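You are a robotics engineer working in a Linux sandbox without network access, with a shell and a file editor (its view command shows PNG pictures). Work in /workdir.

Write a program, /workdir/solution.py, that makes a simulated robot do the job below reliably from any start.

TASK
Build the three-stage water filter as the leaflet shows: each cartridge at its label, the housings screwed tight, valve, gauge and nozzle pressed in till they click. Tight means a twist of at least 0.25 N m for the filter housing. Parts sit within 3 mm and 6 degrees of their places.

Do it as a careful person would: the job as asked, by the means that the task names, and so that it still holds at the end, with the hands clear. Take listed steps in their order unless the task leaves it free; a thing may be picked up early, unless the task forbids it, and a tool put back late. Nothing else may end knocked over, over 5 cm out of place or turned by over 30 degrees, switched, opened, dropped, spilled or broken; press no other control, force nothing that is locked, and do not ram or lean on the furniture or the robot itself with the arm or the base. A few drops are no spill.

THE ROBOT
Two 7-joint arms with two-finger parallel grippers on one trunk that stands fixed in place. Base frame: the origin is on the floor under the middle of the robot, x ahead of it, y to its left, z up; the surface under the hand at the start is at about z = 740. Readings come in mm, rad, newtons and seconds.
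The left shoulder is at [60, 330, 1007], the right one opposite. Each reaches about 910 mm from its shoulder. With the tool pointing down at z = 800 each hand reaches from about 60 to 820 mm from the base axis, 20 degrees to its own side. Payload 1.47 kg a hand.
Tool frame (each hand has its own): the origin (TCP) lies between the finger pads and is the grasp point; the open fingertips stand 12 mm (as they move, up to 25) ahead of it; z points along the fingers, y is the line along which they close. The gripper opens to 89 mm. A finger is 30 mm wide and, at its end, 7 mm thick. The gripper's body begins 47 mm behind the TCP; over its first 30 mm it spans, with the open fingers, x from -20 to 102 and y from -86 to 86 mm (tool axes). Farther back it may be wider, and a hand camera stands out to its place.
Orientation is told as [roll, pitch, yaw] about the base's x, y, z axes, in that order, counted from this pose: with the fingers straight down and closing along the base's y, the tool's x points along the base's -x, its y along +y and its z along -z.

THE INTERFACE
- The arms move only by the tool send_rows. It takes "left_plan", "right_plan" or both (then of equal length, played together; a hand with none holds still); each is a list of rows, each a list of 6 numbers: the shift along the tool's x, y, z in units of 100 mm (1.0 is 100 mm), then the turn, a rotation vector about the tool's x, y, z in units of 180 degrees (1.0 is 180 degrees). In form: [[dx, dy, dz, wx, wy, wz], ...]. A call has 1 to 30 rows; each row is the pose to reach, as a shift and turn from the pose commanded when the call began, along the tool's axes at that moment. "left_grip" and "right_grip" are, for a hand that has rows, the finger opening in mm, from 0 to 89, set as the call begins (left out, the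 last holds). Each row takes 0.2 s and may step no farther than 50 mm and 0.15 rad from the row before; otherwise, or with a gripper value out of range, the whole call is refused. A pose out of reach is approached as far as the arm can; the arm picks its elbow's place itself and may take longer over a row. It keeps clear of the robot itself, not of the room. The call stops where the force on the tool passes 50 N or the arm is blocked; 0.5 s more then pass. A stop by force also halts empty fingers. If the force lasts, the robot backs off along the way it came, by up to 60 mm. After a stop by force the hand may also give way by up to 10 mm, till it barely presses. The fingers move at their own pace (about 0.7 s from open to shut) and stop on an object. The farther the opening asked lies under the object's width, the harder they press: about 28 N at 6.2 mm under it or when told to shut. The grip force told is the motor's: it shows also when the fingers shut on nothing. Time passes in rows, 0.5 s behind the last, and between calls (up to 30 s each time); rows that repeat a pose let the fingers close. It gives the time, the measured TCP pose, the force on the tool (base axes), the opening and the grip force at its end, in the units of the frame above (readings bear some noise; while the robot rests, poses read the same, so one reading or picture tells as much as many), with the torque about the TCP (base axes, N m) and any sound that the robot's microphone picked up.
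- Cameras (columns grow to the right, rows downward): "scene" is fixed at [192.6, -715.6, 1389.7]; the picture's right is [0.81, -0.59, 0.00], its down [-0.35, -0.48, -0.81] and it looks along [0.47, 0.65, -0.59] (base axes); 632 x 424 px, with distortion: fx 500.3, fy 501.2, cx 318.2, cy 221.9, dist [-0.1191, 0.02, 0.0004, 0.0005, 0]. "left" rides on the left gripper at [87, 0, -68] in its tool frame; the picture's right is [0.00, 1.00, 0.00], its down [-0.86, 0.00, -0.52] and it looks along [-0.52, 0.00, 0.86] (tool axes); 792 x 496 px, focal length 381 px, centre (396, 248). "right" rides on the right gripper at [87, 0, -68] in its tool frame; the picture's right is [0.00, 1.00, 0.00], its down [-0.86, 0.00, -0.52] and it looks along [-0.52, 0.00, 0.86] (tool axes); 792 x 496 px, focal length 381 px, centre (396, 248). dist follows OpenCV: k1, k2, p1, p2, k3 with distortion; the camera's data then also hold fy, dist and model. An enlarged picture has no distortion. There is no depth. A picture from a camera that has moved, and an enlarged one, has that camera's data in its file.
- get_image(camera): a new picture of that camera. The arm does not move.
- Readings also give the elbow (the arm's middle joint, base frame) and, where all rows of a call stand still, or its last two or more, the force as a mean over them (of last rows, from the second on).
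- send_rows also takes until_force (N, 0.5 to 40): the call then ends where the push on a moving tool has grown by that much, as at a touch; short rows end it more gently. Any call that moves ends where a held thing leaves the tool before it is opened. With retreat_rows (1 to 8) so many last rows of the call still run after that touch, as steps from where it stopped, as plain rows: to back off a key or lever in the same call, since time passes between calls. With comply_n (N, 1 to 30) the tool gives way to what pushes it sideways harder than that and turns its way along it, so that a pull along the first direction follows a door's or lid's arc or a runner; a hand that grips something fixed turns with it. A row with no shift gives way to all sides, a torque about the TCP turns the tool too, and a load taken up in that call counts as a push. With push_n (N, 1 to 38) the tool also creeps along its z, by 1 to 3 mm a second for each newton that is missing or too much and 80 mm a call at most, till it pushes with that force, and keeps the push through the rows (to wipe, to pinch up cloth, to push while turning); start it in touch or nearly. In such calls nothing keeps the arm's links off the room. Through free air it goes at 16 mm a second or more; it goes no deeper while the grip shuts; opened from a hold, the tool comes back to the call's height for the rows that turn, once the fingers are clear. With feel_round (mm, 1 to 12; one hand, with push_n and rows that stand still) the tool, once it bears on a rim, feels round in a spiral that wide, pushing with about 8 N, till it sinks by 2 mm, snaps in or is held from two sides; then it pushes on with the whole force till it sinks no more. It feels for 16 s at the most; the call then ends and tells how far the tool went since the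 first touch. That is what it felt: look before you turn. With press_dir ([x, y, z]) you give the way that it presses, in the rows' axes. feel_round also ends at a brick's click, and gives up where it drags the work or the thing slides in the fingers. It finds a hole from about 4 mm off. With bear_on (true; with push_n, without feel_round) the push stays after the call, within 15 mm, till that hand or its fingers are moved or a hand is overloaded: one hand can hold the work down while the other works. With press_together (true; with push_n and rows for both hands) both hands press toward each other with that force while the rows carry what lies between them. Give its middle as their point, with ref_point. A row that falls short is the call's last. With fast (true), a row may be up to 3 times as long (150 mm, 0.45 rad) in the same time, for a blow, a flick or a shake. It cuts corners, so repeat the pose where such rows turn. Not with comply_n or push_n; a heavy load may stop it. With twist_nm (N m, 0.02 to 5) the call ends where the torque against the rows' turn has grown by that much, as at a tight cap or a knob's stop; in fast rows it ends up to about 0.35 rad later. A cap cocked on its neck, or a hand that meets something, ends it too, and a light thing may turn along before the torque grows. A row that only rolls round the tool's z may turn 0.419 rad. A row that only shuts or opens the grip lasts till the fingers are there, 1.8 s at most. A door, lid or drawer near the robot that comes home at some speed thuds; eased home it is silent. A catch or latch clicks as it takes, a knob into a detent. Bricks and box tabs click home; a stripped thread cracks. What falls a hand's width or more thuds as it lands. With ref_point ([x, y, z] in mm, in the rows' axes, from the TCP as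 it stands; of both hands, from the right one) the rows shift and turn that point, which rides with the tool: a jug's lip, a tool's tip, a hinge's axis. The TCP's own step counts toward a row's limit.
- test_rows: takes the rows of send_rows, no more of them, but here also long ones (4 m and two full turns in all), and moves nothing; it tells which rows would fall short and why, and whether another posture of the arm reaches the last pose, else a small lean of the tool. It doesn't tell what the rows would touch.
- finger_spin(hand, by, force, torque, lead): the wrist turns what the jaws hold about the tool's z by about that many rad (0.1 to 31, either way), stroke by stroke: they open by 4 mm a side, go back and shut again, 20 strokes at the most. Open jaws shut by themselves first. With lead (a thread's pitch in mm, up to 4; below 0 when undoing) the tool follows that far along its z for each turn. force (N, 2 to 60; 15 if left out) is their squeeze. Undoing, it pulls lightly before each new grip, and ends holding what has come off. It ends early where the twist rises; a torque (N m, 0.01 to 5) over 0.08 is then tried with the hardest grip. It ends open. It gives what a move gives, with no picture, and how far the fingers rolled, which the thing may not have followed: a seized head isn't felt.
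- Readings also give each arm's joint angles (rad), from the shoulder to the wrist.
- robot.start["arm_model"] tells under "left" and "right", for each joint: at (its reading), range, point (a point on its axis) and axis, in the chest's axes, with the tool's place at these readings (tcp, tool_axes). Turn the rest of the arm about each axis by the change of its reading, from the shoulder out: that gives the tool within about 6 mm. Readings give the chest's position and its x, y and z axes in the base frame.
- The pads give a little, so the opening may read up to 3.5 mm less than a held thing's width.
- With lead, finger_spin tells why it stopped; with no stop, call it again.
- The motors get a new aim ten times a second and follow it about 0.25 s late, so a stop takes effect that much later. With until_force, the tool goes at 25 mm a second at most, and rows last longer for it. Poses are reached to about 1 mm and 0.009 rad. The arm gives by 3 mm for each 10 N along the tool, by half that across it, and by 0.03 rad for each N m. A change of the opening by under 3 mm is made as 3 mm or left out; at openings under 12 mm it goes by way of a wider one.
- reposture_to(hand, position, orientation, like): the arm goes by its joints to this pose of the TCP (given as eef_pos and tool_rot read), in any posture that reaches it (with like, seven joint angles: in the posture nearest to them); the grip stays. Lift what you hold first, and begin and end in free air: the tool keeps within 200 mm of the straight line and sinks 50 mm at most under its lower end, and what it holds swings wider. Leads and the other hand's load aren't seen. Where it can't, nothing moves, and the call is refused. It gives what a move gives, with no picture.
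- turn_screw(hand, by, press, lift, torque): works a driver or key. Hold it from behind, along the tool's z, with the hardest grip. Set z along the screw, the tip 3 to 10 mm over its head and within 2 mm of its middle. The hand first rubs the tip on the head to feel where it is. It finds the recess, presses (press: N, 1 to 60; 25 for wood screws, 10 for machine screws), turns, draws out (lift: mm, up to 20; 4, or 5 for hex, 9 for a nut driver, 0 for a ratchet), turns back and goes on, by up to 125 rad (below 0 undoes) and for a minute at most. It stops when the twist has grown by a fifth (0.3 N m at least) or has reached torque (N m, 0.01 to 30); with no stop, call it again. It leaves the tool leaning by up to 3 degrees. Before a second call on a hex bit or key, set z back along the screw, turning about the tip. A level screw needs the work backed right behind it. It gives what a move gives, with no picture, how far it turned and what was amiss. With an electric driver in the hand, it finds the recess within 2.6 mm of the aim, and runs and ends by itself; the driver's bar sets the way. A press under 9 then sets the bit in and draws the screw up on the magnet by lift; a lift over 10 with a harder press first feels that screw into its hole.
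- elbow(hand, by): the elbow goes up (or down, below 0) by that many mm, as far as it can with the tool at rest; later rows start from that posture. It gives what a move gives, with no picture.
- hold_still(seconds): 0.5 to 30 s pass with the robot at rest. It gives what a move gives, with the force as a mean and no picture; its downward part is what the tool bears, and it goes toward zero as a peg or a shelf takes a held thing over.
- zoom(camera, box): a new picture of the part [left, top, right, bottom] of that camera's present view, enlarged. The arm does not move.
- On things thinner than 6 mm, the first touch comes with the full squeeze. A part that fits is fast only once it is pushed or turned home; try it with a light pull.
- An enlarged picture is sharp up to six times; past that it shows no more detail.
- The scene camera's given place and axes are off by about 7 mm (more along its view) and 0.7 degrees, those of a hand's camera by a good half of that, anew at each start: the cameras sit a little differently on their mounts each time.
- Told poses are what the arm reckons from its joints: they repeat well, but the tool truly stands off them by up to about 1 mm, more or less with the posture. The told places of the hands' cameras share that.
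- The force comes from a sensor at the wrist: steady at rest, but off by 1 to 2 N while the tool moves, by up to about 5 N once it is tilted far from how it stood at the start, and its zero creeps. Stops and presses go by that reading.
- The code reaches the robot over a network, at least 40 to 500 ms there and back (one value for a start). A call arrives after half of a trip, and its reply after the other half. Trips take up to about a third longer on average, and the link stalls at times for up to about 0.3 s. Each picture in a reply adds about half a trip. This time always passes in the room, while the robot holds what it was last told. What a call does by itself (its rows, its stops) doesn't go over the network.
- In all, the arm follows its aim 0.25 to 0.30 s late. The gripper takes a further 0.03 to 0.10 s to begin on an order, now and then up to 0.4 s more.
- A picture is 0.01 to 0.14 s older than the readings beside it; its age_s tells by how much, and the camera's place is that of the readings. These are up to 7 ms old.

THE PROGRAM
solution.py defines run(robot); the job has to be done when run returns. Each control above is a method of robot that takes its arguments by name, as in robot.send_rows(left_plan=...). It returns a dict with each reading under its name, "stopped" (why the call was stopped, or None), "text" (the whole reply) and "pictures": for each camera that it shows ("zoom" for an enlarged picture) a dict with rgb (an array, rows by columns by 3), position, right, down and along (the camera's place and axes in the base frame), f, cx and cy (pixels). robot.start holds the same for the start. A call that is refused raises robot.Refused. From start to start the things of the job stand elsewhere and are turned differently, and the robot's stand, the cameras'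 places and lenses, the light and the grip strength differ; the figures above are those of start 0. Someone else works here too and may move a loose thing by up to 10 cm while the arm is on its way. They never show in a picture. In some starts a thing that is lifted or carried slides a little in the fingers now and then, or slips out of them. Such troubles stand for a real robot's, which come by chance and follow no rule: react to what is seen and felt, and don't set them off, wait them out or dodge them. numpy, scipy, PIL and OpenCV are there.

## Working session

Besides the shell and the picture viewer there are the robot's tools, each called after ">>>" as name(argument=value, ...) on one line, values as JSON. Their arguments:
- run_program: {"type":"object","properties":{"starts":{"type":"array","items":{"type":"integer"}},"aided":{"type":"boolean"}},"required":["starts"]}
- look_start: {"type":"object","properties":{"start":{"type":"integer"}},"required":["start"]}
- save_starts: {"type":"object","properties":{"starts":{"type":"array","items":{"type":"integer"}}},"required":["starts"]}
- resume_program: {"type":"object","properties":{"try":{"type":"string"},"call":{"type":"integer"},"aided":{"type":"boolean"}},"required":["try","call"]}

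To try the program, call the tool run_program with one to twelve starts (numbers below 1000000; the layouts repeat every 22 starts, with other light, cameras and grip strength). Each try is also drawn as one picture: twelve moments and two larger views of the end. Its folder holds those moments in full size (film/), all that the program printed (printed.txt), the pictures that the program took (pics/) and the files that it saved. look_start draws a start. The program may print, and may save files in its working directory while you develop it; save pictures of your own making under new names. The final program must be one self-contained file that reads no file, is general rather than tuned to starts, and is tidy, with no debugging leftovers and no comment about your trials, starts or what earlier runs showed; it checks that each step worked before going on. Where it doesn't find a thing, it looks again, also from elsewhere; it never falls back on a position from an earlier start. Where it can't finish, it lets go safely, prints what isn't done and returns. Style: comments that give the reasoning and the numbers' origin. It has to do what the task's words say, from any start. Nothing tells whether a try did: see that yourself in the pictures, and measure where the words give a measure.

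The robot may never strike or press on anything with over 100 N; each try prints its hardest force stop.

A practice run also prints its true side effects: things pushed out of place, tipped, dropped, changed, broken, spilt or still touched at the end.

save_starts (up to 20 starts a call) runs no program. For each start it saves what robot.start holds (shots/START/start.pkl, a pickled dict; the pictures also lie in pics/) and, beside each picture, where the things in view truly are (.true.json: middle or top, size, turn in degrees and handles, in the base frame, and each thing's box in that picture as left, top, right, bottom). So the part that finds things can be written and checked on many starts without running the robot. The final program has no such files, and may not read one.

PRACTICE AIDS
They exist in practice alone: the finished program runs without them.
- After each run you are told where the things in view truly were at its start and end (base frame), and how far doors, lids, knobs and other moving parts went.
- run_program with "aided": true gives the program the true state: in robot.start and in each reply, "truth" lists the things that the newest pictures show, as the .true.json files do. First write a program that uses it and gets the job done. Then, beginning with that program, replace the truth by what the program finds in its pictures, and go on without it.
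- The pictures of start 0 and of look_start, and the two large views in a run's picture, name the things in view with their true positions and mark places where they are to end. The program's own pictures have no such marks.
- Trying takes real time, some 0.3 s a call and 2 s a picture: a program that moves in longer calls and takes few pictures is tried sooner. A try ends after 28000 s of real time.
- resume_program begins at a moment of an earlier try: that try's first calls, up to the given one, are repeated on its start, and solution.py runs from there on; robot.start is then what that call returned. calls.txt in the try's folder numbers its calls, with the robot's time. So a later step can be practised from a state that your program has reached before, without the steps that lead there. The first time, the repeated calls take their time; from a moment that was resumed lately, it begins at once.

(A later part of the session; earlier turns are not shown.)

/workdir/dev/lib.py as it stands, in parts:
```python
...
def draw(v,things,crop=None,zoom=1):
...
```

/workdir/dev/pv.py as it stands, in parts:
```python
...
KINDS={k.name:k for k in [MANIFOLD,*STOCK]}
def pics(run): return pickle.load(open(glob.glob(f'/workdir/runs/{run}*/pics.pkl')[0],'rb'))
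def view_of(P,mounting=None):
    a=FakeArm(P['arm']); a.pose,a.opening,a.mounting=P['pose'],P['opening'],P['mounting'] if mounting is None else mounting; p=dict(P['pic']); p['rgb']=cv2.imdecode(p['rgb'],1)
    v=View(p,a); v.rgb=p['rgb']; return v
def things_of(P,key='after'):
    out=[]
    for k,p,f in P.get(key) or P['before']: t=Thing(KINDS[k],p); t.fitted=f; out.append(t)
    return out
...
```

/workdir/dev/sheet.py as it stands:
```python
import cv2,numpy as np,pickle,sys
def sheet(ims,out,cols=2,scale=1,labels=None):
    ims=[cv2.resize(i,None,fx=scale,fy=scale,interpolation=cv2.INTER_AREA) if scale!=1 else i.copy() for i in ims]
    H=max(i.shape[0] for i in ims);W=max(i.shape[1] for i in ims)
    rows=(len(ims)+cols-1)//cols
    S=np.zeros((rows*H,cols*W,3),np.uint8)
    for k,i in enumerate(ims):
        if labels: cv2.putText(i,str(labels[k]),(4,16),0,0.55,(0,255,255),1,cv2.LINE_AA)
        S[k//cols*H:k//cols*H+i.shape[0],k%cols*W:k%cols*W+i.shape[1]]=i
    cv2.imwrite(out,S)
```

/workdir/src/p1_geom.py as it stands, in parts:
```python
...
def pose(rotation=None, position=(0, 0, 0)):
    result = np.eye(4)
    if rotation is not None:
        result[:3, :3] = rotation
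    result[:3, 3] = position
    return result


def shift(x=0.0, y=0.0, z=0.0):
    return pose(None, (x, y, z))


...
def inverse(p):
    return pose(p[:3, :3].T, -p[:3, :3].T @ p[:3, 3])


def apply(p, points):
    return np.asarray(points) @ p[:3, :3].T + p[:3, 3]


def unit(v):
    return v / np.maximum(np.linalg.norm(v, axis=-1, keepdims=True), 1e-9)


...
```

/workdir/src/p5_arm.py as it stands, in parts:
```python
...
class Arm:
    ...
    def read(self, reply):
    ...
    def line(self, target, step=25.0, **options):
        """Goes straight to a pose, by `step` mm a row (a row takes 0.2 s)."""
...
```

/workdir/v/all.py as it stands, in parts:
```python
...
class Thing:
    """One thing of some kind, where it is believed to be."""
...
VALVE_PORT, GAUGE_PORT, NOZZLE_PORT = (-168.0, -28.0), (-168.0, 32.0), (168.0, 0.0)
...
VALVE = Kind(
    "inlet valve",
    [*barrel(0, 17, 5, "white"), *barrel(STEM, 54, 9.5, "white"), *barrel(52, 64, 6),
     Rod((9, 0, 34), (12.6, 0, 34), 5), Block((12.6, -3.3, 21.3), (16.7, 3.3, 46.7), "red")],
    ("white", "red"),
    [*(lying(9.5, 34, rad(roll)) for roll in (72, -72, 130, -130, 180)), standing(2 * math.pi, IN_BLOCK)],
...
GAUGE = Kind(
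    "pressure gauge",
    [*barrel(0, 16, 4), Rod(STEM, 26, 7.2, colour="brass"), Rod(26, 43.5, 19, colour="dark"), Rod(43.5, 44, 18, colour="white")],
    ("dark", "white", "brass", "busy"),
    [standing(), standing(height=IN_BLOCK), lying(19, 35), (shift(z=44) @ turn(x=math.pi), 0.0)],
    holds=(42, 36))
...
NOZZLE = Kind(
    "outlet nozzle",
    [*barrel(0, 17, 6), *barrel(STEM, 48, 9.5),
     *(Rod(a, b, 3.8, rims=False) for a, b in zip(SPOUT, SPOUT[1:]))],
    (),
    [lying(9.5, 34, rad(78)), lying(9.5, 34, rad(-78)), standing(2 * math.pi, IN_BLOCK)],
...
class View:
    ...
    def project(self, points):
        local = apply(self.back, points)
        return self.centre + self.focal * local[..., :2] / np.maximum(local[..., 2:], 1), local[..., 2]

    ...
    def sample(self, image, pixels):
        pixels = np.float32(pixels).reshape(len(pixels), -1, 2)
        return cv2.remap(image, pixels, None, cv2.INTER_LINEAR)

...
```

```bash
cd /workdir && grep leant runs/050*/log.txt | head; cat dev/lg.sh; dev/lg.sh 050_start116 440 700 | cut -c1-220
```

```text
#!/bin/bash
# lg.sh run from to : compact log between call numbers
awk -v a=$2 -v b=$3 '{ if (match($0,/# [0-9]+ /)) n=substr($0,RSTART+2,RLENGTH-3)+0; if (n>=a && n<=b) print }' /workdir/runs/$1*/log.txt | sed -E "s/stopped in row [0-9]+ \((left|right) hand\): the force on the tool changed.*/TOUCH/; s/; the commanded pose.*//; s/'until_force'/u/; s/'(left|right)_grip'/g/; s/ +/ /g; s/ Tz -?0\.0[0-4]? / /" | grep -v -E "${4:-repo|pictures_from}" | cut -c1-260
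 # 440 1134s L send 30 {u: 3.5} [ 638.3 -164.5 850.4] F [-1.2 0.9 0.2] Tz -0.05 w 53.7 TOUCH
 # 441 1136s L send 5 {u: 3.5} [ 638.3 -164.5 850.4] F [-0.1 0.2 0.7] w 53.7 TOUCH
 # 442 1137s L send 1 [ 638.4 -164.6 850.4] F [-2.5 3.3 1.7] Tz -0.07 w 53.7 
 # 443 1139s L send 1 {g: 68.7} [ 638.3 -164.5 850.4] F [-0.4 0.1 0.5] Tz -0.05 w 68.9 
 # 444 1141s L send 7 [ 638.3 -164.9 920.5] F [-0.5 0.2 0.2] Tz -0.05 w 68.9 
 # 445 picture 73 left insert
 > see_in_place filter housing filter housing
 < see_in_place merit 0.24 err [-0.7 -0.1 0. ] tilt 0/0 yaw -90/120.0
> tighten filter housing
 # 448 1149s R send 1 {g: 68.0} [ 250.4 -479.8 1129.7] F [ 0.4 0.2 -0.6] w 68.0 
 # 451 1157s R send 16 {u: 5} [ 639.8 -167.9 878.2] F [ 0.1 0.6 -0.6] w 68.0 
 # 452 1158s R send 1 [ 639.5 -167.9 879.6] F [ 0.3 0.1 -0.5] w 68.0 
 # 453 1216s R fing {'by': 22, 'force': 20, 'torque': 0.45, 'lead': 3} [ 639.7 -168.1 873.6] F [ 0.2 0.3 -0.5] w 66.7 the twist at the wrist rose to the torque asked for ['fingers rolled: 15.516', 'strokes: 7']
 # 454 1218s R send 1 {g: 68.0} [ 639.7 -168.1 873.6] F [ 0.1 0.2 -0.6] w 66.7 
 # 455 1220s R send 7 [ 639.4 -168.2 943.8] F [ 0.6 0.4 -1.1] w 66.7 
 > feel_in_place filter housing filter housing
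 > set_fingers_on filter housing
 # 456 1221s R send 1 {g: 0.0} [ 639.3 -168.1 943.9] F [ 0.5 0.5 -0.9] w 0.0 
 # 458 1231s R send 30 {u: 3} [ 640. -168.4 891.2] F [-0.2 0. -0.1] w 0.0 TOUCH
 # 459 1233s R send 5 {u: 3} [ 640. -168.4 891.2] F [ 0.1 0.3 -0.2] w 0.0 TOUCH
 < set_fingers_on 32.9
 # 460 1234s R send 3 [ 638.9 -167.6 961. ] F [ 0.4 0.3 -1.2] w 0.0 
== 12 inlet valve call 460 t 1234 cpu 84
> take inlet valve
 > come_to inlet valve
 # 461 1237s R send 1 {g: 39.78} [ 639.2 -167.5 961.2] F [ 0.4 0.1 -0.5] w 40.0 
 # 464 1243s R send 3 [428.5 -46.2 838.5] F [-1.3 0.3 -1.1] Tz -0.05 w 40.0 
 # 465 picture 74 right come_to
 < come_to right lean 50/40 cost 0.4 w 26 s 0 o 40 back 0/0 err [-1. -1.5 0.3] tilt 90/90 yaw -61/-61.0
 # 466 1244s R send 1 [428.4 -47.1 838.7] F [-1.1 -0.4 -1.2] w 40.0 
 # 467 1251s R send 28 {u: 5} [428.3 -46.8 769. ] F [-0.8 -0.1 -0.9] w 40.0 
 # 468 1252s R send 1 {g: 0.0} [428.2 -47. 769.1] F [-0.9 -0.2 -0.7] w 26.5 
 # 469 1255s R send 10 {u: 14} [427.8 -47.2 798.5] F [-0.8 -0.2 -1.2] w 26.5 
> insert inlet valve
 # 470 1257s R send 5 [428.4 -47.3 903.9] F [-0.9 -0.1 -1.2] w 26.5 
 # 472 1259s R send 3 [440. 21.4 908.7] F [-0.7 -0.5 -0.8] w 26.5 
 # 473 1260s R send 3 [446.3 77.9 914.3] F [-0.5 -0.4 -1.3] w 26.5 
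 # 474 1262s R send 3 [451.4 120.5 921.2] F [ 0.2 -0.5 -0.7] Tz 0.06 w 26.5 
 # 475 1263s R send 3 [460.2 146.6 928.3] F [-0.4 -0.1 -0.9] w 26.5 
 # 476 1265s R send 3 [474.7 159.7 937.8] F [ 0. 0. -0.9] w 26.5 
Trying again, as the inlet valve left the fingers.
> recover
 # 478 1268s R send 1 {g: 14.0} [558.6 137.7 909.5] F [-0.3 0.9 -0.6] w 14.0 
 # 483 1279s L send 1 {g: 89.0} [569.6 30. 980.3] F [-0.5 0.2 0.4] w 88.8 
 > take_stock
 < take_stock missing []
> take inlet valve
 > come_to inlet valve
 # 493 1300s L send 1 {g: 39.78} [569.8 230.1 980.1] F [-0.1 0.4 0.3] w 40.0 
 # 495 1304s L send 3 [688.4 290.9 836. ] F [-0.4 0.2 0.2] Tz -0.05 w 40.0 
 # 496 picture 79 left come_to
 < come_to left lean 0/90 cost 1.6 w 26 s 0 o 40 back 0/45 err [-0. 0.7 0.4] tilt 90/90 yaw 99/99.0
 # 497 1306s L send 1 [687.7 289.7 836.3] F [-0.4 0.2 0.3] w 40.0 
 # 498 1312s L send 28 {u: 5} [687.9 289.8 766.2] F [-0.2 0.3 0.7] Tz -0.05 w 40.0 
 # 499 1314s L send 1 {g: 0.0} [687.9 289.8 766.5] F [-0.3 0.4 0.8] w 26.5 
 # 500 1317s L send 10 {u: 14} [688.3 289.7 797. ] F [-0.3 0.4 0.5] Tz -0.05 w 26.5 
> insert inlet valve
 # 501 1319s L send 5 [687.3 289.8 900.8] F [0. 0.3 0. ] w 26.5 
 # 504 1326s L send 4 [618.6 103.6 848.3] F [-0.2 0.2 0.5] w 26.5 
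 # 505 picture 80 left aim
 > measure_load
 < measure_load [610.5 88.4 810. ] share 0.58 err [-0.2 1.7 -0.1] tilt 0/0 yaw -28/59.0
 > mouth inlet valve
 < mouth [-0.1 1.1 45.4]
 # 506 1328s L send 2 [619.8 104.2 837.8] F [-0.3 0.4 0.5] w 26.5 
 > lower
 # 507 1332s L send 16 {u: 3.5} [619.5 104.7 821.4] F [-0.6 0.8 0.5] w 26.5 TOUCH
 # 508 1334s L send 3 {u: 3.5} [619.5 104.7 820.9] F [-0.7 0.5 1. ] w 26.5 TOUCH
 # 509 picture 81 left push_past_seal
 > measure_load
 < measure_load [611.3 89.6 783. ] share 0.59 err [-0.4 1.8 -0. ] tilt 0/0 yaw -29/59.0
 > press
 # 510 1336s L send 1 [619.2 104.8 820.9] F [-0.7 2.3 3.5] Tz -0.05 w 26.5 
 # 511 1337s L send 1 [619.5 104.3 820.5] F [-2.2 3.3 6. ] Tz -0.07 w 26.5 
 # 512 1338s L send 1 [619.9 104.8 819.5] F [-4.9 4.9 8.7] Tz -0.13 w 26.5 
 # 513 1339s L send 1 [619.7 104.6 818.9] F [-5.1 6.3 10.9] Tz -0.12 w 26.5 
 # 514 1340s L send 1 [619.3 104.1 816.3] F [-5.7 7.9 11.5] Tz -0.16 w 26.5 
 # 515 1341s L send 1 [619.3 104.8 815.8] F [-7. 9.6 12.6] Tz -0.22 w 26.5 
 # 516 1342s L send 1 [620.1 103.9 815.2] F [-8.7 11.7 17.4] Tz -0.25 w 26.5 
 # 517 1344s L send 1 [619.5 104.3 815.3] F [0.6 0.1 0.4] w 26.5 
 # 518 1344s L send 1 [619.6 104.3 815.3] F [-0.2 0.1 0.5] w 26.5 
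 # 519 1346s L send 1 {g: 41.5} [619.4 104.4 816.3] F [-0.2 0.4 0.4] w 40.8 
 # 520 1348s L send 6 [629.2 148.9 815.3] F [-0.3 0.2 0.6] w 40.8 
 # 521 1350s L send 7 [628.4 148.1 885.2] F [-0.4 0.5 0.4] w 40.8 
> seat inlet valve
 > inspect inlet valve
 # 522 1351s L send 2 [628.4 148.3 929.8] F [-0.3 0.5 0. ] w 40.8 
 # 525 1356s L send 1 {g: 89.0} [611. 55.3 943.9] F [-0.5 0.5 0.4] Tz -0.05 w 88.3 
 < inspect foot 777.3 err [-0. 0.3 0.3] tilt 1/0 yaw -30/60.0
 # 533 1371s L send 1 {g: 26.0} [644.7 88. 944. ] F [-0.3 0.4 0.4] Tz -0.05 w 26.5 
 # 535 1377s L send 18 {u: 5} [612.4 87.6 857.1] F [0. 0.2 0.8] w 26.5 
 # 536 1378s L send 1 {g: 0.0} [612.4 87.5 857.2] F [0.1 0.1 0.7] w 11.9 
 # 537 1383s L send 20 [611.6 88.5 857.7] F [-0.5 0.8 3.1] w 11.9 
 > press
 # 538 1384s L send 1 [611.4 88.4 857.7] F [-2. 1.1 5.2] w 11.9 
 # 539 1385s L send 1 [612.9 87.1 857.5] F [-2.3 1.9 9.4] w 11.9 
 # 540 1386s L send 1 [612.2 87.9 857.4] F [-1.1 1.2 12.1] Tz -0.05 w 11.9 
 # 541 1387s L send 1 [612.1 88. 856.9] F [ 0. 0.9 15.7] w 11.9 
 # 542 1388s L send 1 [611.6 88.2 856.4] F [ 0.5 0.3 18.6] Tz -0.05 w 11.9 
 # 543 1389s L send 1 [611. 87.8 856. ] F [ 0.1 -0.3 22.5] w 11.9 
 # 544 1390s L send 1 [611.7 88.7 855.2] F [ 1.2 -0.9 24.5] Tz -0.05 w 11.9 
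 # 545 1392s L send 1 [611.5 88.7 854.8] F [ 1. -0.6 28. ] Tz -0.05 w 11.9 
 # 546 1392s L send 1 [611.9 88.7 850.6] F [ 4. -2.4 26.4] w 11.9 ['heard: snap']
 # 547 1394s L send 1 [611.8 88.8 850.7] F [0.4 0.2 1.6] Tz -0.11 w 11.9 
 # 548 1395s L send 1 {g: 26.0} [611.8 88.8 850.5] F [-0.3 0.5 0.7] Tz -0.05 w 25.7 
 # 549 1397s L send 7 [611.4 88.8 921.1] F [-0.3 0.4 0.4] Tz -0.05 w 25.7 
 > inspect inlet valve
 # 550 1399s L send 3 [611.4 55.7 944.1] F [-0.4 0.4 0.5] Tz -0.06 w 25.7 
 # 551 1400s L send 1 {g: 89.0} [611.3 55.8 944.2] F [-0.3 0.5 0.4] Tz -0.05 w 88.8 
 < inspect foot 772.2 err [-0.6 0.7 0.2] tilt 0/0 yaw -169/-78.0
 # 559 1415s L send 1 {g: 26.0} [644.4 87.9 944.6] F [-0.2 0.5 0.4] Tz -0.05 w 25.9 
 # 561 1422s L send 18 {u: 5} [612.1 88.4 851.9] F [-0.3 0.5 0.6] w 25.9 
 # 562 1423s L send 1 {g: 0.0} [612.1 88.4 852.3] F [-0.4 0.5 0.8] w 11.9 
 # 563 1424s L send 2 [611.8 88.1 852.3] F [0.3 1.2 0.6] w 11.9 
 # 564 1425s L send 1 {g: 26.0} [611.7 88. 852.3] F [-0.3 0.5 0.6] w 25.7 
 # 565 1428s L send 7 [611.8 88.2 922.5] F [-0.1 0.6 0.4] Tz -0.05 w 25.7 
 > inspect inlet valve
 # 566 1429s L send 2 [611.7 55.5 944.1] F [-0.4 0.3 0.1] Tz -0.05 w 25.7 
 # 567 1430s L send 1 {g: 89.0} [611.6 55.5 944. ] F [-0.3 0.6 0.5] Tz -0.05 w 88.3 
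 < inspect foot 772.2 err [-0.1 0.2 0.2] tilt 0/0 yaw -177/-88.0
== 13 pressure gauge call 574 t 1440 cpu 103
> take pressure gauge
 > come_to pressure gauge
 # 577 1451s R send 1 {g: 51.98} [ 250.2 -479.9 1129.3] F [ 0.6 0.4 -0.7] w 52.1 
 # 580 1457s R send 2 [ 738.9 -146.5 861.2] F [ 0. 0.2 -0.7] w 52.1 
 # 581 picture 91 right come_to
 gone? outlet nozzle False moved 2.8 err [ 5.1 13.6 0.4] tilt 90/90 yaw 64/-113.0
 < come_to right lean 15/15 cost 0.8 w 38 s 0 o 52 back 0/0 err [-1.2 -0.8 0. ] tilt 0/0 yaw -0/-137.0
 # 582 1459s R send 1 [ 738.9 -146.6 861.2] F [-0.1 0.3 -0.6] w 52.1 
 # 583 1466s R send 28 {u: 5} [ 738.3 -147. 791.1] F [ 0.1 0.2 -0.6] w 52.1 
 # 584 1467s R send 1 {g: 0.0} [ 738.5 -147. 791.1] F [ 0.1 0.3 -0.2] w 38.1 
 # 585 1470s R send 10 {u: 14} [ 738.6 -146.9 820.9] F [ 0.1 0.4 -1.1] w 38.1 
> insert pressure gauge
 # 586 1472s R send 5 [ 738.1 -146.5 925.8] F [ 0.1 0.2 -1.7] w 38.1 
 # 588 1476s R send 3 [670.3 86. 861.6] F [ 0. -0.2 -0.4] w 38.1 
 # 589 picture 92 right aim
 > measure_load
 < measure_load [671.8 87.1 807.5] share 0.75 err [-1.7 -1.3 -2.5] tilt 2/0 yaw 60/-77.0
 > mouth pressure gauge
 < mouth [ 0.2 -0.5 46.3]
 # 590 1478s R send 1 [671.7 87.4 854.9] F [ 0.5 -0.3 -1.4] w 38.1 
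 > lower
 # 591 1482s R send 16 {u: 3.5} [671.4 88.1 837.3] F [ 0.2 -0.2 1.3] w 38.1 
 # 592 1484s R send 7 {u: 3.5} [671.3 88. 837.3] F [0.7 0. 0.4] w 38.1 TOUCH
 # 593 1485s R send 9 {u: 3.5} [671.3 88. 837.3] F [0.5 0.1 0.1] w 38.1 TOUCH
 # 594 picture 93 right push_past_seal
 > measure_load
 < measure_load [672.2 88.6 783.2] share 0.78 err [-0.9 -1.6 -2.8] tilt 1/1 yaw 60/-77.0
 > press
 # 595 1488s R send 1 [672. 87.9 837.2] F [-0.2 0.5 0.9] w 38.1 
 # 596 1489s R send 1 [671.9 87.8 837.2] F [0.4 1.2 3.6] w 38.1 
 # 597 1490s R send 1 [671.5 88. 837.2] F [1.8 2. 6.4] w 38.1 
 # 598 1491s R send 1 [671. 87. 837.2] F [3.5 2.3 8.8] w 38.1 
 # 599 1492s R send 1 [671.2 87.1 837.2] F [ 1.3 0.7 12.6] w 38.1 
 # 600 1493s R send 1 [670.7 86.9 837.1] F [ 2.8 0.4 15.1] w 38.1 
 # 601 1494s R send 1 [670.6 86.8 837.1] F [ 2.2 -0.5 17.4] w 38.1 
 # 602 1495s R send 1 [671.9 87.8 836.9] F [-0.3 -0.8 0.7] w 38.1 
 # 603 1496s R send 3 [671.8 88.5 860.9] F [ 0.2 -0.1 -0.8] w 38.1 
 # 604 1498s R send 1 [671.9 88.6 860.9] F [ 0.2 0. -1.2] w 38.1 
 # 605 picture 94 right aim
 > measure_load
 < measure_load [676.7 93.1 810.3] share 0.51 err [0.8 1.2 0.1] tilt 7/1 yaw 60/-77.0
 > mouth pressure gauge
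 < mouth [ 0.5 0.4 46.3]
Trying again, as the pressure gauge is held so that it can't be set down.
> recover
 # 606 1500s R send 3 [671.1 87.6 919.6] F [ 0.3 0. -1.3] w 38.1 
 > set_down
 # 609 1505s R send 4 [439.9 0.2 831.5] F [ 0.3 0. -0.9] w 38.1 
 # 610 1512s R send 30 {u: 3} [439.9 0.2 796. ] F [ 0.2 0.6 -1. ] w 38.1 
 # 611 1514s R send 11 {u: 3} [440.2 0.5 791.9] F [ 0.6 0.3 -0.3] w 38.1 TOUCH
 # 612 1515s R send 8 {u: 3} [440.1 0.5 791.9] F [ 0.4 0.3 -0.2] w 38.1 TOUCH
 # 613 1516s R send 1 [440.3 0.4 792.7] F [ 0.5 0.5 -1.2] w 38.1 
 # 614 1518s R send 1 {g: 53.1} [440.3 0.5 792.7] F [ 0.4 0.6 -0.8] w 52.4 
 # 615 1520s R send 7 [439.8 -0.1 862.3] F [ 0.2 -0.2 -0.7] w 52.4 
 # 616 picture 95 right set_down
 gone? pressure gauge True moved 0.0 err [-45.5 -50.5 0. ] tilt 0/180 yaw 60/-8.0
Trying again, as the pressure gauge has rolled away.
> recover
 # 617 1522s R send 1 {g: 66.4} [439.9 0.1 862.6] F [ 0.3 0. -0.3] w 66.4 
 # 618 1523s R send 2 [439.7 0. 892.5] F [-0.1 0.4 -0.4] w 66.4 
 > take_stock
 < take_stock missing []
> take pressure gauge
 > come_to pressure gauge
 # 633 1582s R send 1 {g: 21.47} [ 249.4 -479.8 1130.1] F [ 0.5 0. -0.8] w 21.3 
 # 636 1588s R send 2 [475. 41. 869.2] F [-1. -0.6 -1.2] w 21.3 
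 # 637 picture 100 right come_to
 gone? pressure gauge False moved 2.4 err [-1.4 -0.8 0. ] tilt 180/180 yaw -0/-8.0
 < come_to right lean 60/52 cost 2.2 w 7 s 0 o 21 back 0/45 err [-1.4 -0.8 0. ] tilt 180/180 yaw -0/-8.0
 # 638 1590s R send 1 [473.8 39.4 870. ] F [-1.4 -0.6 -1.2] Tz -0.06 w 21.3 
 # 639 1596s R send 28 {u: 5} [473.2 39.7 799.1] F [-1.4 -0.5 -0.8] Tz -0.05 w 21.3 
 # 640 1598s R send 1 {g: 0.0} [474.3 38.9 799.1] F [-1.1 -0.9 -0.6] w 8.1 
 # 641 1600s R send 10 {u: 14} [474. 39.2 829.2] F [-1.5 -0.8 -1.8] w 8.1 
> set_down
Trying again, as the pressure gauge is held so that it can't be set down.
> recover
 # 642 1602s R send 5 [472.7 38.5 934.5] F [-1.2 -0.5 -1.3] w 8.1 
 > set_down
 # 644 1605s R send 4 [465.1 20.9 927.6] F [-1.5 -0.6 -1.7] Tz -0.06 w 8.1 
 # 645 1606s R send 4 [457.3 2.8 919.6] F [-1.1 -0.5 -1.3] w 8.1 
 # 646 1608s R send 4 [448.7 -15.4 911.6] F [-1.3 -0.5 -1.4] w 8.1 
 # 647 1610s R send 4 [438.8 -32.8 904.5] F [-1. -0.3 -1.6] w 8.1 
 # 648 1611s R send 4 [428.7 -50. 897. ] F [-0.9 -0.6 -1.3] w 8.1 
 # 649 1612s R send 3 [429.2 -50.2 822.1] F [-1.2 -0.2 -1.4] w 8.1 
 # 650 1619s R send 30 {u: 3} [429.3 -50.2 786.7] F [-1.1 -0.6 -1.2] w 8.1 
 # 651 1624s R send 21 {u: 3} [429.7 -50.3 769. ] F [-0.8 -0.7 -0.5] w 8.1 TOUCH
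 # 652 1625s R send 6 {u: 3} [429.4 -50. 769. ] F [-1.1 -1. -0.1] w 8.1 TOUCH
 # 653 1626s R send 1 [429.4 -50.1 769. ] F [-1.3 -0.8 -0.5] w 8.1 
 # 654 1627s R send 1 {g: 23.1} [429.2 -50.2 769.7] F [-0.3 -0.2 0.6] w 22.7 
 # 655 1630s R send 7 [428.6 -50.7 839.1] F [-0.8 -0.8 -1.4] w 22.7 
 # 656 picture 101 right set_down
 gone? pressure gauge False moved 2.9 err [-1.6 -3.6 -0. ] tilt 90/90 yaw 1/-179.0
 # 657 1631s R send 1 {g: 36.7} [429. -50.8 839.1] F [-0.8 -0.7 -1.1] w 36.7 
 # 658 1633s R send 3 [428.7 -50.6 914. ] F [-0.9 -0.2 -1.1] w 36.7 
 > take_stock
 gone? pressure gauge False moved 5.5 err [ 0. 1.6 -0. ] tilt 90/90 yaw 1/-179.0
 < take_stock missing []
> take pressure gauge
 > come_to pressure gauge
 # 674 1665s R send 1 {g: 51.98} [ 250.3 -480. 1130.1] F [ 0.1 0. -0.3] w 52.1 
 # 677 1672s R send 3 [441.6 16.7 838.6] F [-0.4 0.6 -0.7] Tz 0.06 w 52.1 
 # 678 picture 106 right come_to
 < come_to right lean 50/40 cost 0.5 w 38 s 0 o 52 back 0/0 err [-0.5 0.4 -0. ] tilt 90/90 yaw 1/-179.0
 # 679 1674s R send 1 [440.6 15.1 838.4] F [-0.7 0.5 -1.1] Tz 0.1 w 52.1 
 # 680 1680s R send 28 {u: 5} [440.8 15.8 768.4] F [-0.9 0.7 -1.1] Tz 0.12 w 52.1 
 # 681 1682s R send 1 {g: 0.0} [440.7 15.6 768.1] F [-0.8 0.6 -1.1] Tz 0.1 w 36.7 
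 # 682 1685s R send 10 {u: 14} [440.5 15.4 798.2] F [-0.6 0.4 -1.5] Tz 0.09 w 36.7 
> insert pressure gauge
 # 683 1686s R send 5 [440.7 14.9 903.1] F [-1. 0.4 -1.8] Tz 0.13 w 36.7 
 # 686 1695s R send 3 [663.8 92.7 859. ] F [-0.9 -0.2 -1.5] Tz 0.09 w 36.7 
 # 687 picture 107 right aim
 > measure_load
 < measure_load [671.4 88.3 809.9] share 0.73 err [-1.3 0.1 -0.1] tilt 1/1 yaw -30/-15.0
 > mouth pressure gauge
 < mouth [-1.2 0.2 45.8]
 # 688 1697s R send 2 [662.2 92.9 848.6] F [-1. 0.1 -1.2] Tz 0.07 w 36.7 
 > lower
 # 689 1701s R send 16 {u: 3.5} [662.4 92.9 829.8] F [-0.9 0. -1.5] Tz 0.09 w 36.7 
 # 690 1704s R send 7 {u: 3.5} [662.1 93.1 822.2] F [-1.3 -0.2 -1.5] Tz 0.09 w 36.7 
 # 691 picture 108 right push_past_seal
 > measure_load
 < measure_load [670.7 88.3 773.4] share 0.80 err [-1.4 0.2 -0.6] tilt 0/1 yaw -30/-15.0
 > press
 # 692 1706s R send 1 [662.1 93.1 822.2] F [-1.3 -0.2 -1.5] Tz 0.1 w 36.7 
 # 693 1707s R send 1 [662.1 93.1 822.2] F [-1.3 -0.1 -1.4] Tz 0.1 w 36.7 
 # 694 1708s R send 1 {g: 51.7} [662.1 93.2 822.3] F [-1.1 -0.1 -1. ] Tz 0.09 w 51.6 
 # 695 1710s R send 7 [661.8 92.7 892.5] F [-1. 0.3 -1.3] Tz 0.05 w 51.6 
> seat pressure gauge
 > inspect pressure gauge
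 # 698 1718s R send 1 {g: 89.0} [589.2 135.7 908. ] F [-1.5 0.1 -1.5] Tz 0.11 w 88.8 
```

```bash
cd /workdir && cat dev/t28.py; cat dev/pv.py; ls dev
```

```text
exec(open('/workdir/dev/pv.py').read().split("\nif __name__")[0])
L=pics(sys.argv[1]); ims=[]; name=sys.argv[2]
for i in map(int,sys.argv[3:]):
    P=L[i]; v=view_of(P); T=things_of(L[max(map(int,sys.argv[3:]))])
    t=[t for t in T if t.kind.name==name][0]
    ims.append(draw(v,[],(t.middle,200),4)); ims.append(draw(v,[t],(t.middle,200),4))
    print([ (x['name'],x['yaw'],x['centre'],x.get('handles')) for x in P['truth'] if x['name']==name], math.degrees(yaw_of(t.pose)), v.eye)
sheet(ims[::2]+ims[1::2],'/workdir/v/a.png',cols=len(ims)//2)
"""pv.py run idx[:zoom] ... : overlays of the beliefs after each picture"""
exec(open('/workdir/dev/lib.py').read())
KINDS={k.name:k for k in [MANIFOLD,*STOCK]}
def pics(run): return pickle.load(open(glob.glob(f'/workdir/runs/{run}*/pics.pkl')[0],'rb'))
def view_of(P,mounting=None):
    a=FakeArm(P['arm']); a.pose,a.opening,a.mounting=P['pose'],P['opening'],P['mounting'] if mounting is None else mounting; p=dict(P['pic']); p['rgb']=cv2.imdecode(p['rgb'],1)
    v=View(p,a); v.rgb=p['rgb']; return v
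def things_of(P,key='after'):
    out=[]
    for k,p,f in P.get(key) or P['before']: t=Thing(KINDS[k],p); t.fitted=f; out.append(t)
    return out
if __name__=='__main__':
    L=pics(sys.argv[1]); ims=[]; raw='raw' in sys.argv; lab=[a for a in sys.argv[2:] if a!='raw']
    for a in lab:
        P=L[int(a.split(':')[0])]; v=view_of(P); T=[] if raw else things_of(P)
        if ':' in a:
            z=int(a.split(':')[1]); im=draw(v,T,None,z); cx,cy=(int(x) for x in (a.split(':')[2:] or (396,300)))
            im=im[max(0,cy*z-248):cy*z+248,max(0,cx*z-396):cx*z+396]
        else: im=draw(v,T)
        ims.append(im)
    sheet(ims,'/workdir/v/a.png',cols=2,labels=lab)
ba.py
build.py
e1.py
e2.py
e3.py
e4.py
e5.py
e6.py
e7.py
ed.py
kin0.py
lg.sh
lib.py
lib0.py
p0.pkl
p1.pkl
pv.py
ringlib.py
sheet.py
shim.py
show.py
t1.py
t10.py
t11.py
t12.py
t13.py
t14.py
t15.py
t16.py
t17.py
t18.py
t19.py
t2.py
t20.py
t21.py
t22.py
t23.py
t24.py
t25.py
t26.py
t27.py
t28.py
t29.py
t3.py
t30.py
t31.py
t32.py
t4.py
t5.py
t6.py
t7.py
t8.py
t9.py
tab.py
x1.py
x2.py
x3.py
xlib.py
```

```bash
cd /workdir && cat dev/lib.py && cat > dev/t40.py <<'EOF'
"""gauge close-ups with the TRUE pose drawn: t40.py run:idx ..."""
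exec(open('/workdir/dev/pv.py').read().split("\nif __name__")[0])
ims=[]
for a in sys.argv[1:]:
    r,i=a.split(':'); P=pics(r)[int(i)]; v=view_of(P); T=things_of(P)
    t=[t for t in T if t.kind is GAUGE][0]
    tr=[x for x in P['truth'] if x['name']=='pressure gauge'][0]; print(tr, v.eye, t.middle)
    g=Thing(GAUGE, shift(*np.array(tr['centre'])-GAUGE.middle))
    ims+=[draw(v,[],(g.middle,170),4), draw(v,[g],(g.middle,170),4)]
sheet(ims,'/workdir/v/a.png',cols=2)
EOF
python3 dev/t40.py 050_start116:92 050_start116:107
```

```text
import sys,pickle,time,glob,os
sys.path.insert(0,'/workdir/dev')
from sheet import sheet
PARTS=sorted(glob.glob('/workdir/src/p*.py'))
exec(compile(''.join(open(p).read() for p in PARTS),'/workdir/v/all.py','exec')); open('/workdir/v/all.py','w').write(''.join(open(p).read() for p in PARTS))
np.set_printoptions(precision=2,suppress=True,linewidth=170)
def load(n):
    L=pickle.load(open(f'/workdir/data/s{n}.pkl','rb')); T={}
    for l in L:
        for t in l[4] or []: T[(t['name'],tuple(t['centre']))]=t
    return L[:-1],L[-1][3],list(T.values())
class FakeArm:
    def __init__(s,h): s.name=h; s.mounting=np.eye(4)
def views_of(L):
    arms={h:FakeArm(h) for h in('left','right')}; V=[]
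    for tag,h,p,r,_ in L:
        a=arms[h]; a.pose=pose(Rotation.from_euler('xyz',r[h+'_tool_rot']).as_matrix()@TOOL_DOWN,r[h+'_eef_pos']); a.opening=r[h+'_grip_width']
        v=View(p,a); v.tag=tag; v.rgb=p['rgb']; V.append(v)
    return arms,V
def draw(v,things,crop=None,zoom=1):
    im=np.ascontiguousarray(v.rgb[...,::-1]).copy()
    if zoom!=1: im=cv2.resize(im,None,fx=zoom,fy=zoom,interpolation=cv2.INTER_CUBIC)
    for t in things:
        e=Edges(t,v,[o for o in things if o is not t]); d,w=e.nearest(3)
        for u,dd,ww in zip(e.pixels,d,w):
            u=(u+.5)*zoom-.5; cv2.circle(im,(int(u[0]*16),int(u[1]*16)),14,(0,255,0) if ww>.4 and abs(dd)<1.5 else (255,0,255),-1,cv2.LINE_AA,4)
    if crop is not None:
        c=(v.project(np.array([crop[0]]))[0][0]*zoom).astype(int); h=crop[1]
        im=cv2.copyMakeBorder(im,2*h,2*h,2*h,2*h,0); c=np.clip(c,-h,np.array(v.size)*zoom+h-1).astype(int)+2*h; im=im[c[1]-h:c[1]+h,c[0]-h:c[0]+h].copy()
    return im
{'name': 'pressure gauge', 'centre': [673.0, 88.0, 832.0], 'size': [38.0, 38.0, 44.0], 'yaw': -77.0, 'tilt': 0, 'foot_top_z': [810.0, 854.0]} [717.87 130.52 950.47] [671.31  86.67 829.49]
{'name': 'pressure gauge', 'centre': [673.0, 88.0, 832.0], 'size': [38.0, 38.0, 44.0], 'yaw': -15.0, 'tilt': 1, 'foot_top_z': [810.0, 855.0]} [568.28 149.65 855.66] [671.72  88.06 831.9 ]
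```

View /workdir/v/a.png

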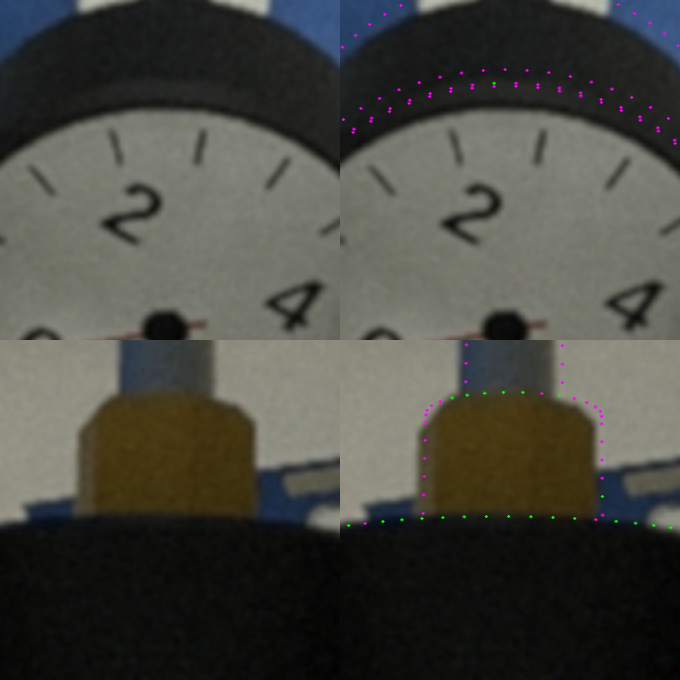

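```bash
cd /workdir && sed -i 's/(g.middle,170),4/(g.middle,300),3/g' dev/t40.py && python3 dev/t40.py 050_start116:92 050_start116:107
```

```text
{'name': 'pressure gauge', 'centre': [673.0, 88.0, 832.0], 'size': [38.0, 38.0, 44.0], 'yaw': -77.0, 'tilt': 0, 'foot_top_z': [810.0, 854.0]} [717.87 130.52 950.47] [671.31  86.67 829.49]
{'name': 'pressure gauge', 'centre': [673.0, 88.0, 832.0], 'size': [38.0, 38.0, 44.0], 'yaw': -15.0, 'tilt': 1, 'foot_top_z': [810.0, 855.0]} [568.28 149.65 855.66] [671.72  88.06 831.9 ]
```

View /workdir/v/a.png

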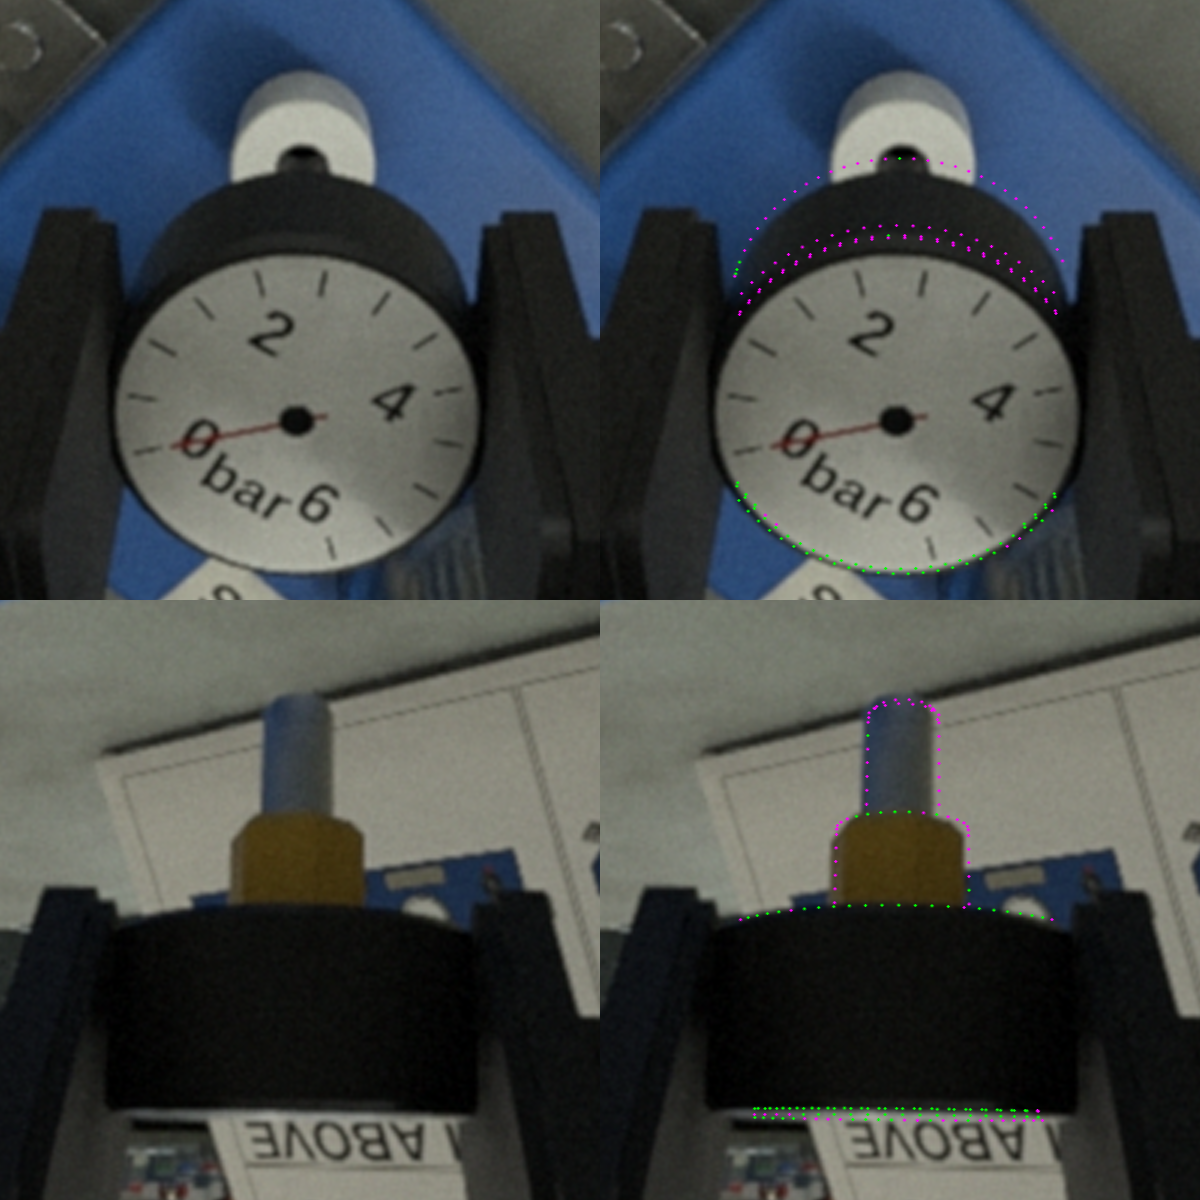

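```bash
cd /workdir && cat > dev/t41.py <<'EOF'
"""profile heat map (r,z) of rims of a seated fitting"""
exec(open('/workdir/dev/pv.py').read().split("\nif __name__")[0])
kind=KINDS[sys.argv[1]]; port={GAUGE:GAUGE_PORT,VALVE:VALVE_PORT,NOZZLE:NOZZLE_PORT}[kind]
rs=np.arange(2,22,0.1); zs=np.arange(12,kind.top+4,0.1); H=np.zeros((len(zs),len(rs))); N=H.copy()
for r in sys.argv[2:]:
    for i,P in enumerate(pics(r)):
        tr=[x for x in P['truth'] or [] if x['name']==kind.name]
        if not tr or P['where']!='pictures_from' or abs(tr[0]['foot_top_z'][0]-772)>0.5: continue
        v=view_of(P); T=things_of(P); seat=T[0].pose@shift(*port,32)
        if np.linalg.norm(v.eye-apply(seat,(0,0,40)))>240: continue
        e=apply(inverse(seat),v.eye); a0=math.atan2(e[1],e[0]); print(r,i,e)
        for a in a0+np.radians(np.arange(-180,180,6)):
            R,Z=np.meshgrid(rs,zs); pts=np.stack([R*math.cos(a),R*math.sin(a),Z],-1).reshape(-1,3)
            px,_=v.project(apply(seat,pts)); px2,_=v.project(apply(seat,pts+0.1*np.array([-math.sin(a),math.cos(a),0])))
            n=unit(px2-px)[:,::-1]*(1,-1)
            gx,gy=(v.sample(im,px.reshape(len(zs),-1,2)).reshape(-1,3) for im in v.slopes)
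            ac=np.linalg.norm(gx*n[:,:1]+gy*n[:,1:],axis=1); al=np.linalg.norm(gx*n[:,1:]-gy*n[:,:1],axis=1)
            H+=np.maximum(ac-2*al,0).reshape(H.shape)
im=cv2.applyColorMap(np.uint8(255*(H/H.max())**0.7),cv2.COLORMAP_TURBO); im=cv2.resize(im[::-1],None,fx=3,fy=3)
for r in range(2,22,1): cv2.line(im,(int((r-2)*30),0),(int((r-2)*30),8+8*(r%5==0)),(255,255,255))
for z in range(12,int(zs[-1]),1): y=im.shape[0]-int((z-12)*30); cv2.line(im,(0,y),(8,y),(255,255,255)); cv2.putText(im,str(z),(10,y+4),0,0.4,(255,255,255))
cv2.imwrite('v/a.png',im)
from scipy.ndimage import maximum_filter
for j,i in zip(*np.nonzero((H==maximum_filter(H,9))&(H>0.15*H.max()))): print(round(rs[i],1),round(zs[j],1),round(H[j,i]/H.max(),2))
EOF
python3 dev/t41.py "pressure gauge" 050_start116 050_start130 049_start123 048_start126 047_start5 047_start8
```

```text
050_start116 112 [121.38  -0.36 243.46]
050_start116 113 [  0.51 -57.07 270.26]
050_start116 114 [ -0.1  121.06 243.86]
050_start116 115 [120.57   0.54 243.96]
050_start116 116 [  0.21 -56.37 270.16]
050_start116 117 [ -0.28 120.76 243.96]
050_start130 87 [ 26.63 -44.32 261.98]
050_start130 88 [-58.13 103.11 234.52]
050_start130 89 [-103.51  -58.35  233.92]
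050_start130 90 [ 26.91 -43.84 262.36]
050_start130 91 [-58.5  103.01 234.32]
050_start130 92 [-102.93  -58.04  234.12]
050_start130 93 [ 26.45 -44.51 262.38]
050_start130 94 [-58.7  103.29 234.22]
050_start130 95 [-102.91  -58.74  234.42]
050_start130 96 [ 26.54 -43.53 261.77]
050_start130 97 [-58.62 103.7  234.62]
050_start130 98 [-103.42  -57.75  234.42]
050_start130 99 [ 26.84 -44.23 262.17]
050_start130 100 [-57.62 103.11 234.92]
050_start130 101 [-103.42  -57.94  235.02]
049_start123 100 [ 28.29 -48.06 270.43]
049_start123 101 [-60.77 104.95 242.69]
049_start123 102 [-105.08  -61.42  243.07]
048_start126 140 [120.41  -1.67 244.43]
048_start126 141 [  1.06 -58.26 270.38]
048_start126 142 [  1.68 119.51 244.64]
047_start5 89 [123.25  -2.16 240.84]
047_start5 90 [  1.16 -52.88 270.47]
047_start5 91 [  1.58 123.96 240.82]
047_start8 93 [ -2.09  58.21 262.81]
047_start8 94 [  -1.65 -114.37  239.63]
047_start8 95 [114.72  -0.68 238.96]
047_start8 96 [ -1.21  57.32 262.72]
047_start8 97 [  -1.83 -114.67  239.14]
047_start8 98 [114.62  -0.08 239.03]
047_start8 99 [ -2.01  57.21 263.22]
047_start8 100 [  -2.14 -115.07  239.23]
047_start8 101 [115.02  -0.88 238.73]
047_start8 102 [ -1.12  57.41 262.92]
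047_start8 103 [  -2.13 -115.56  238.06]
047_start8 104 [114.62  -0.48 238.65]
12.6 13.3 0.15
14.2 17.0 0.16
16.4 21.6 0.16
18.7 27.0 0.21
10.6 30.3 0.15
20.7 32.4 0.21
21.9 36.7 0.17
17.4 44.2 1.0
2.0 44.3 0.58
```

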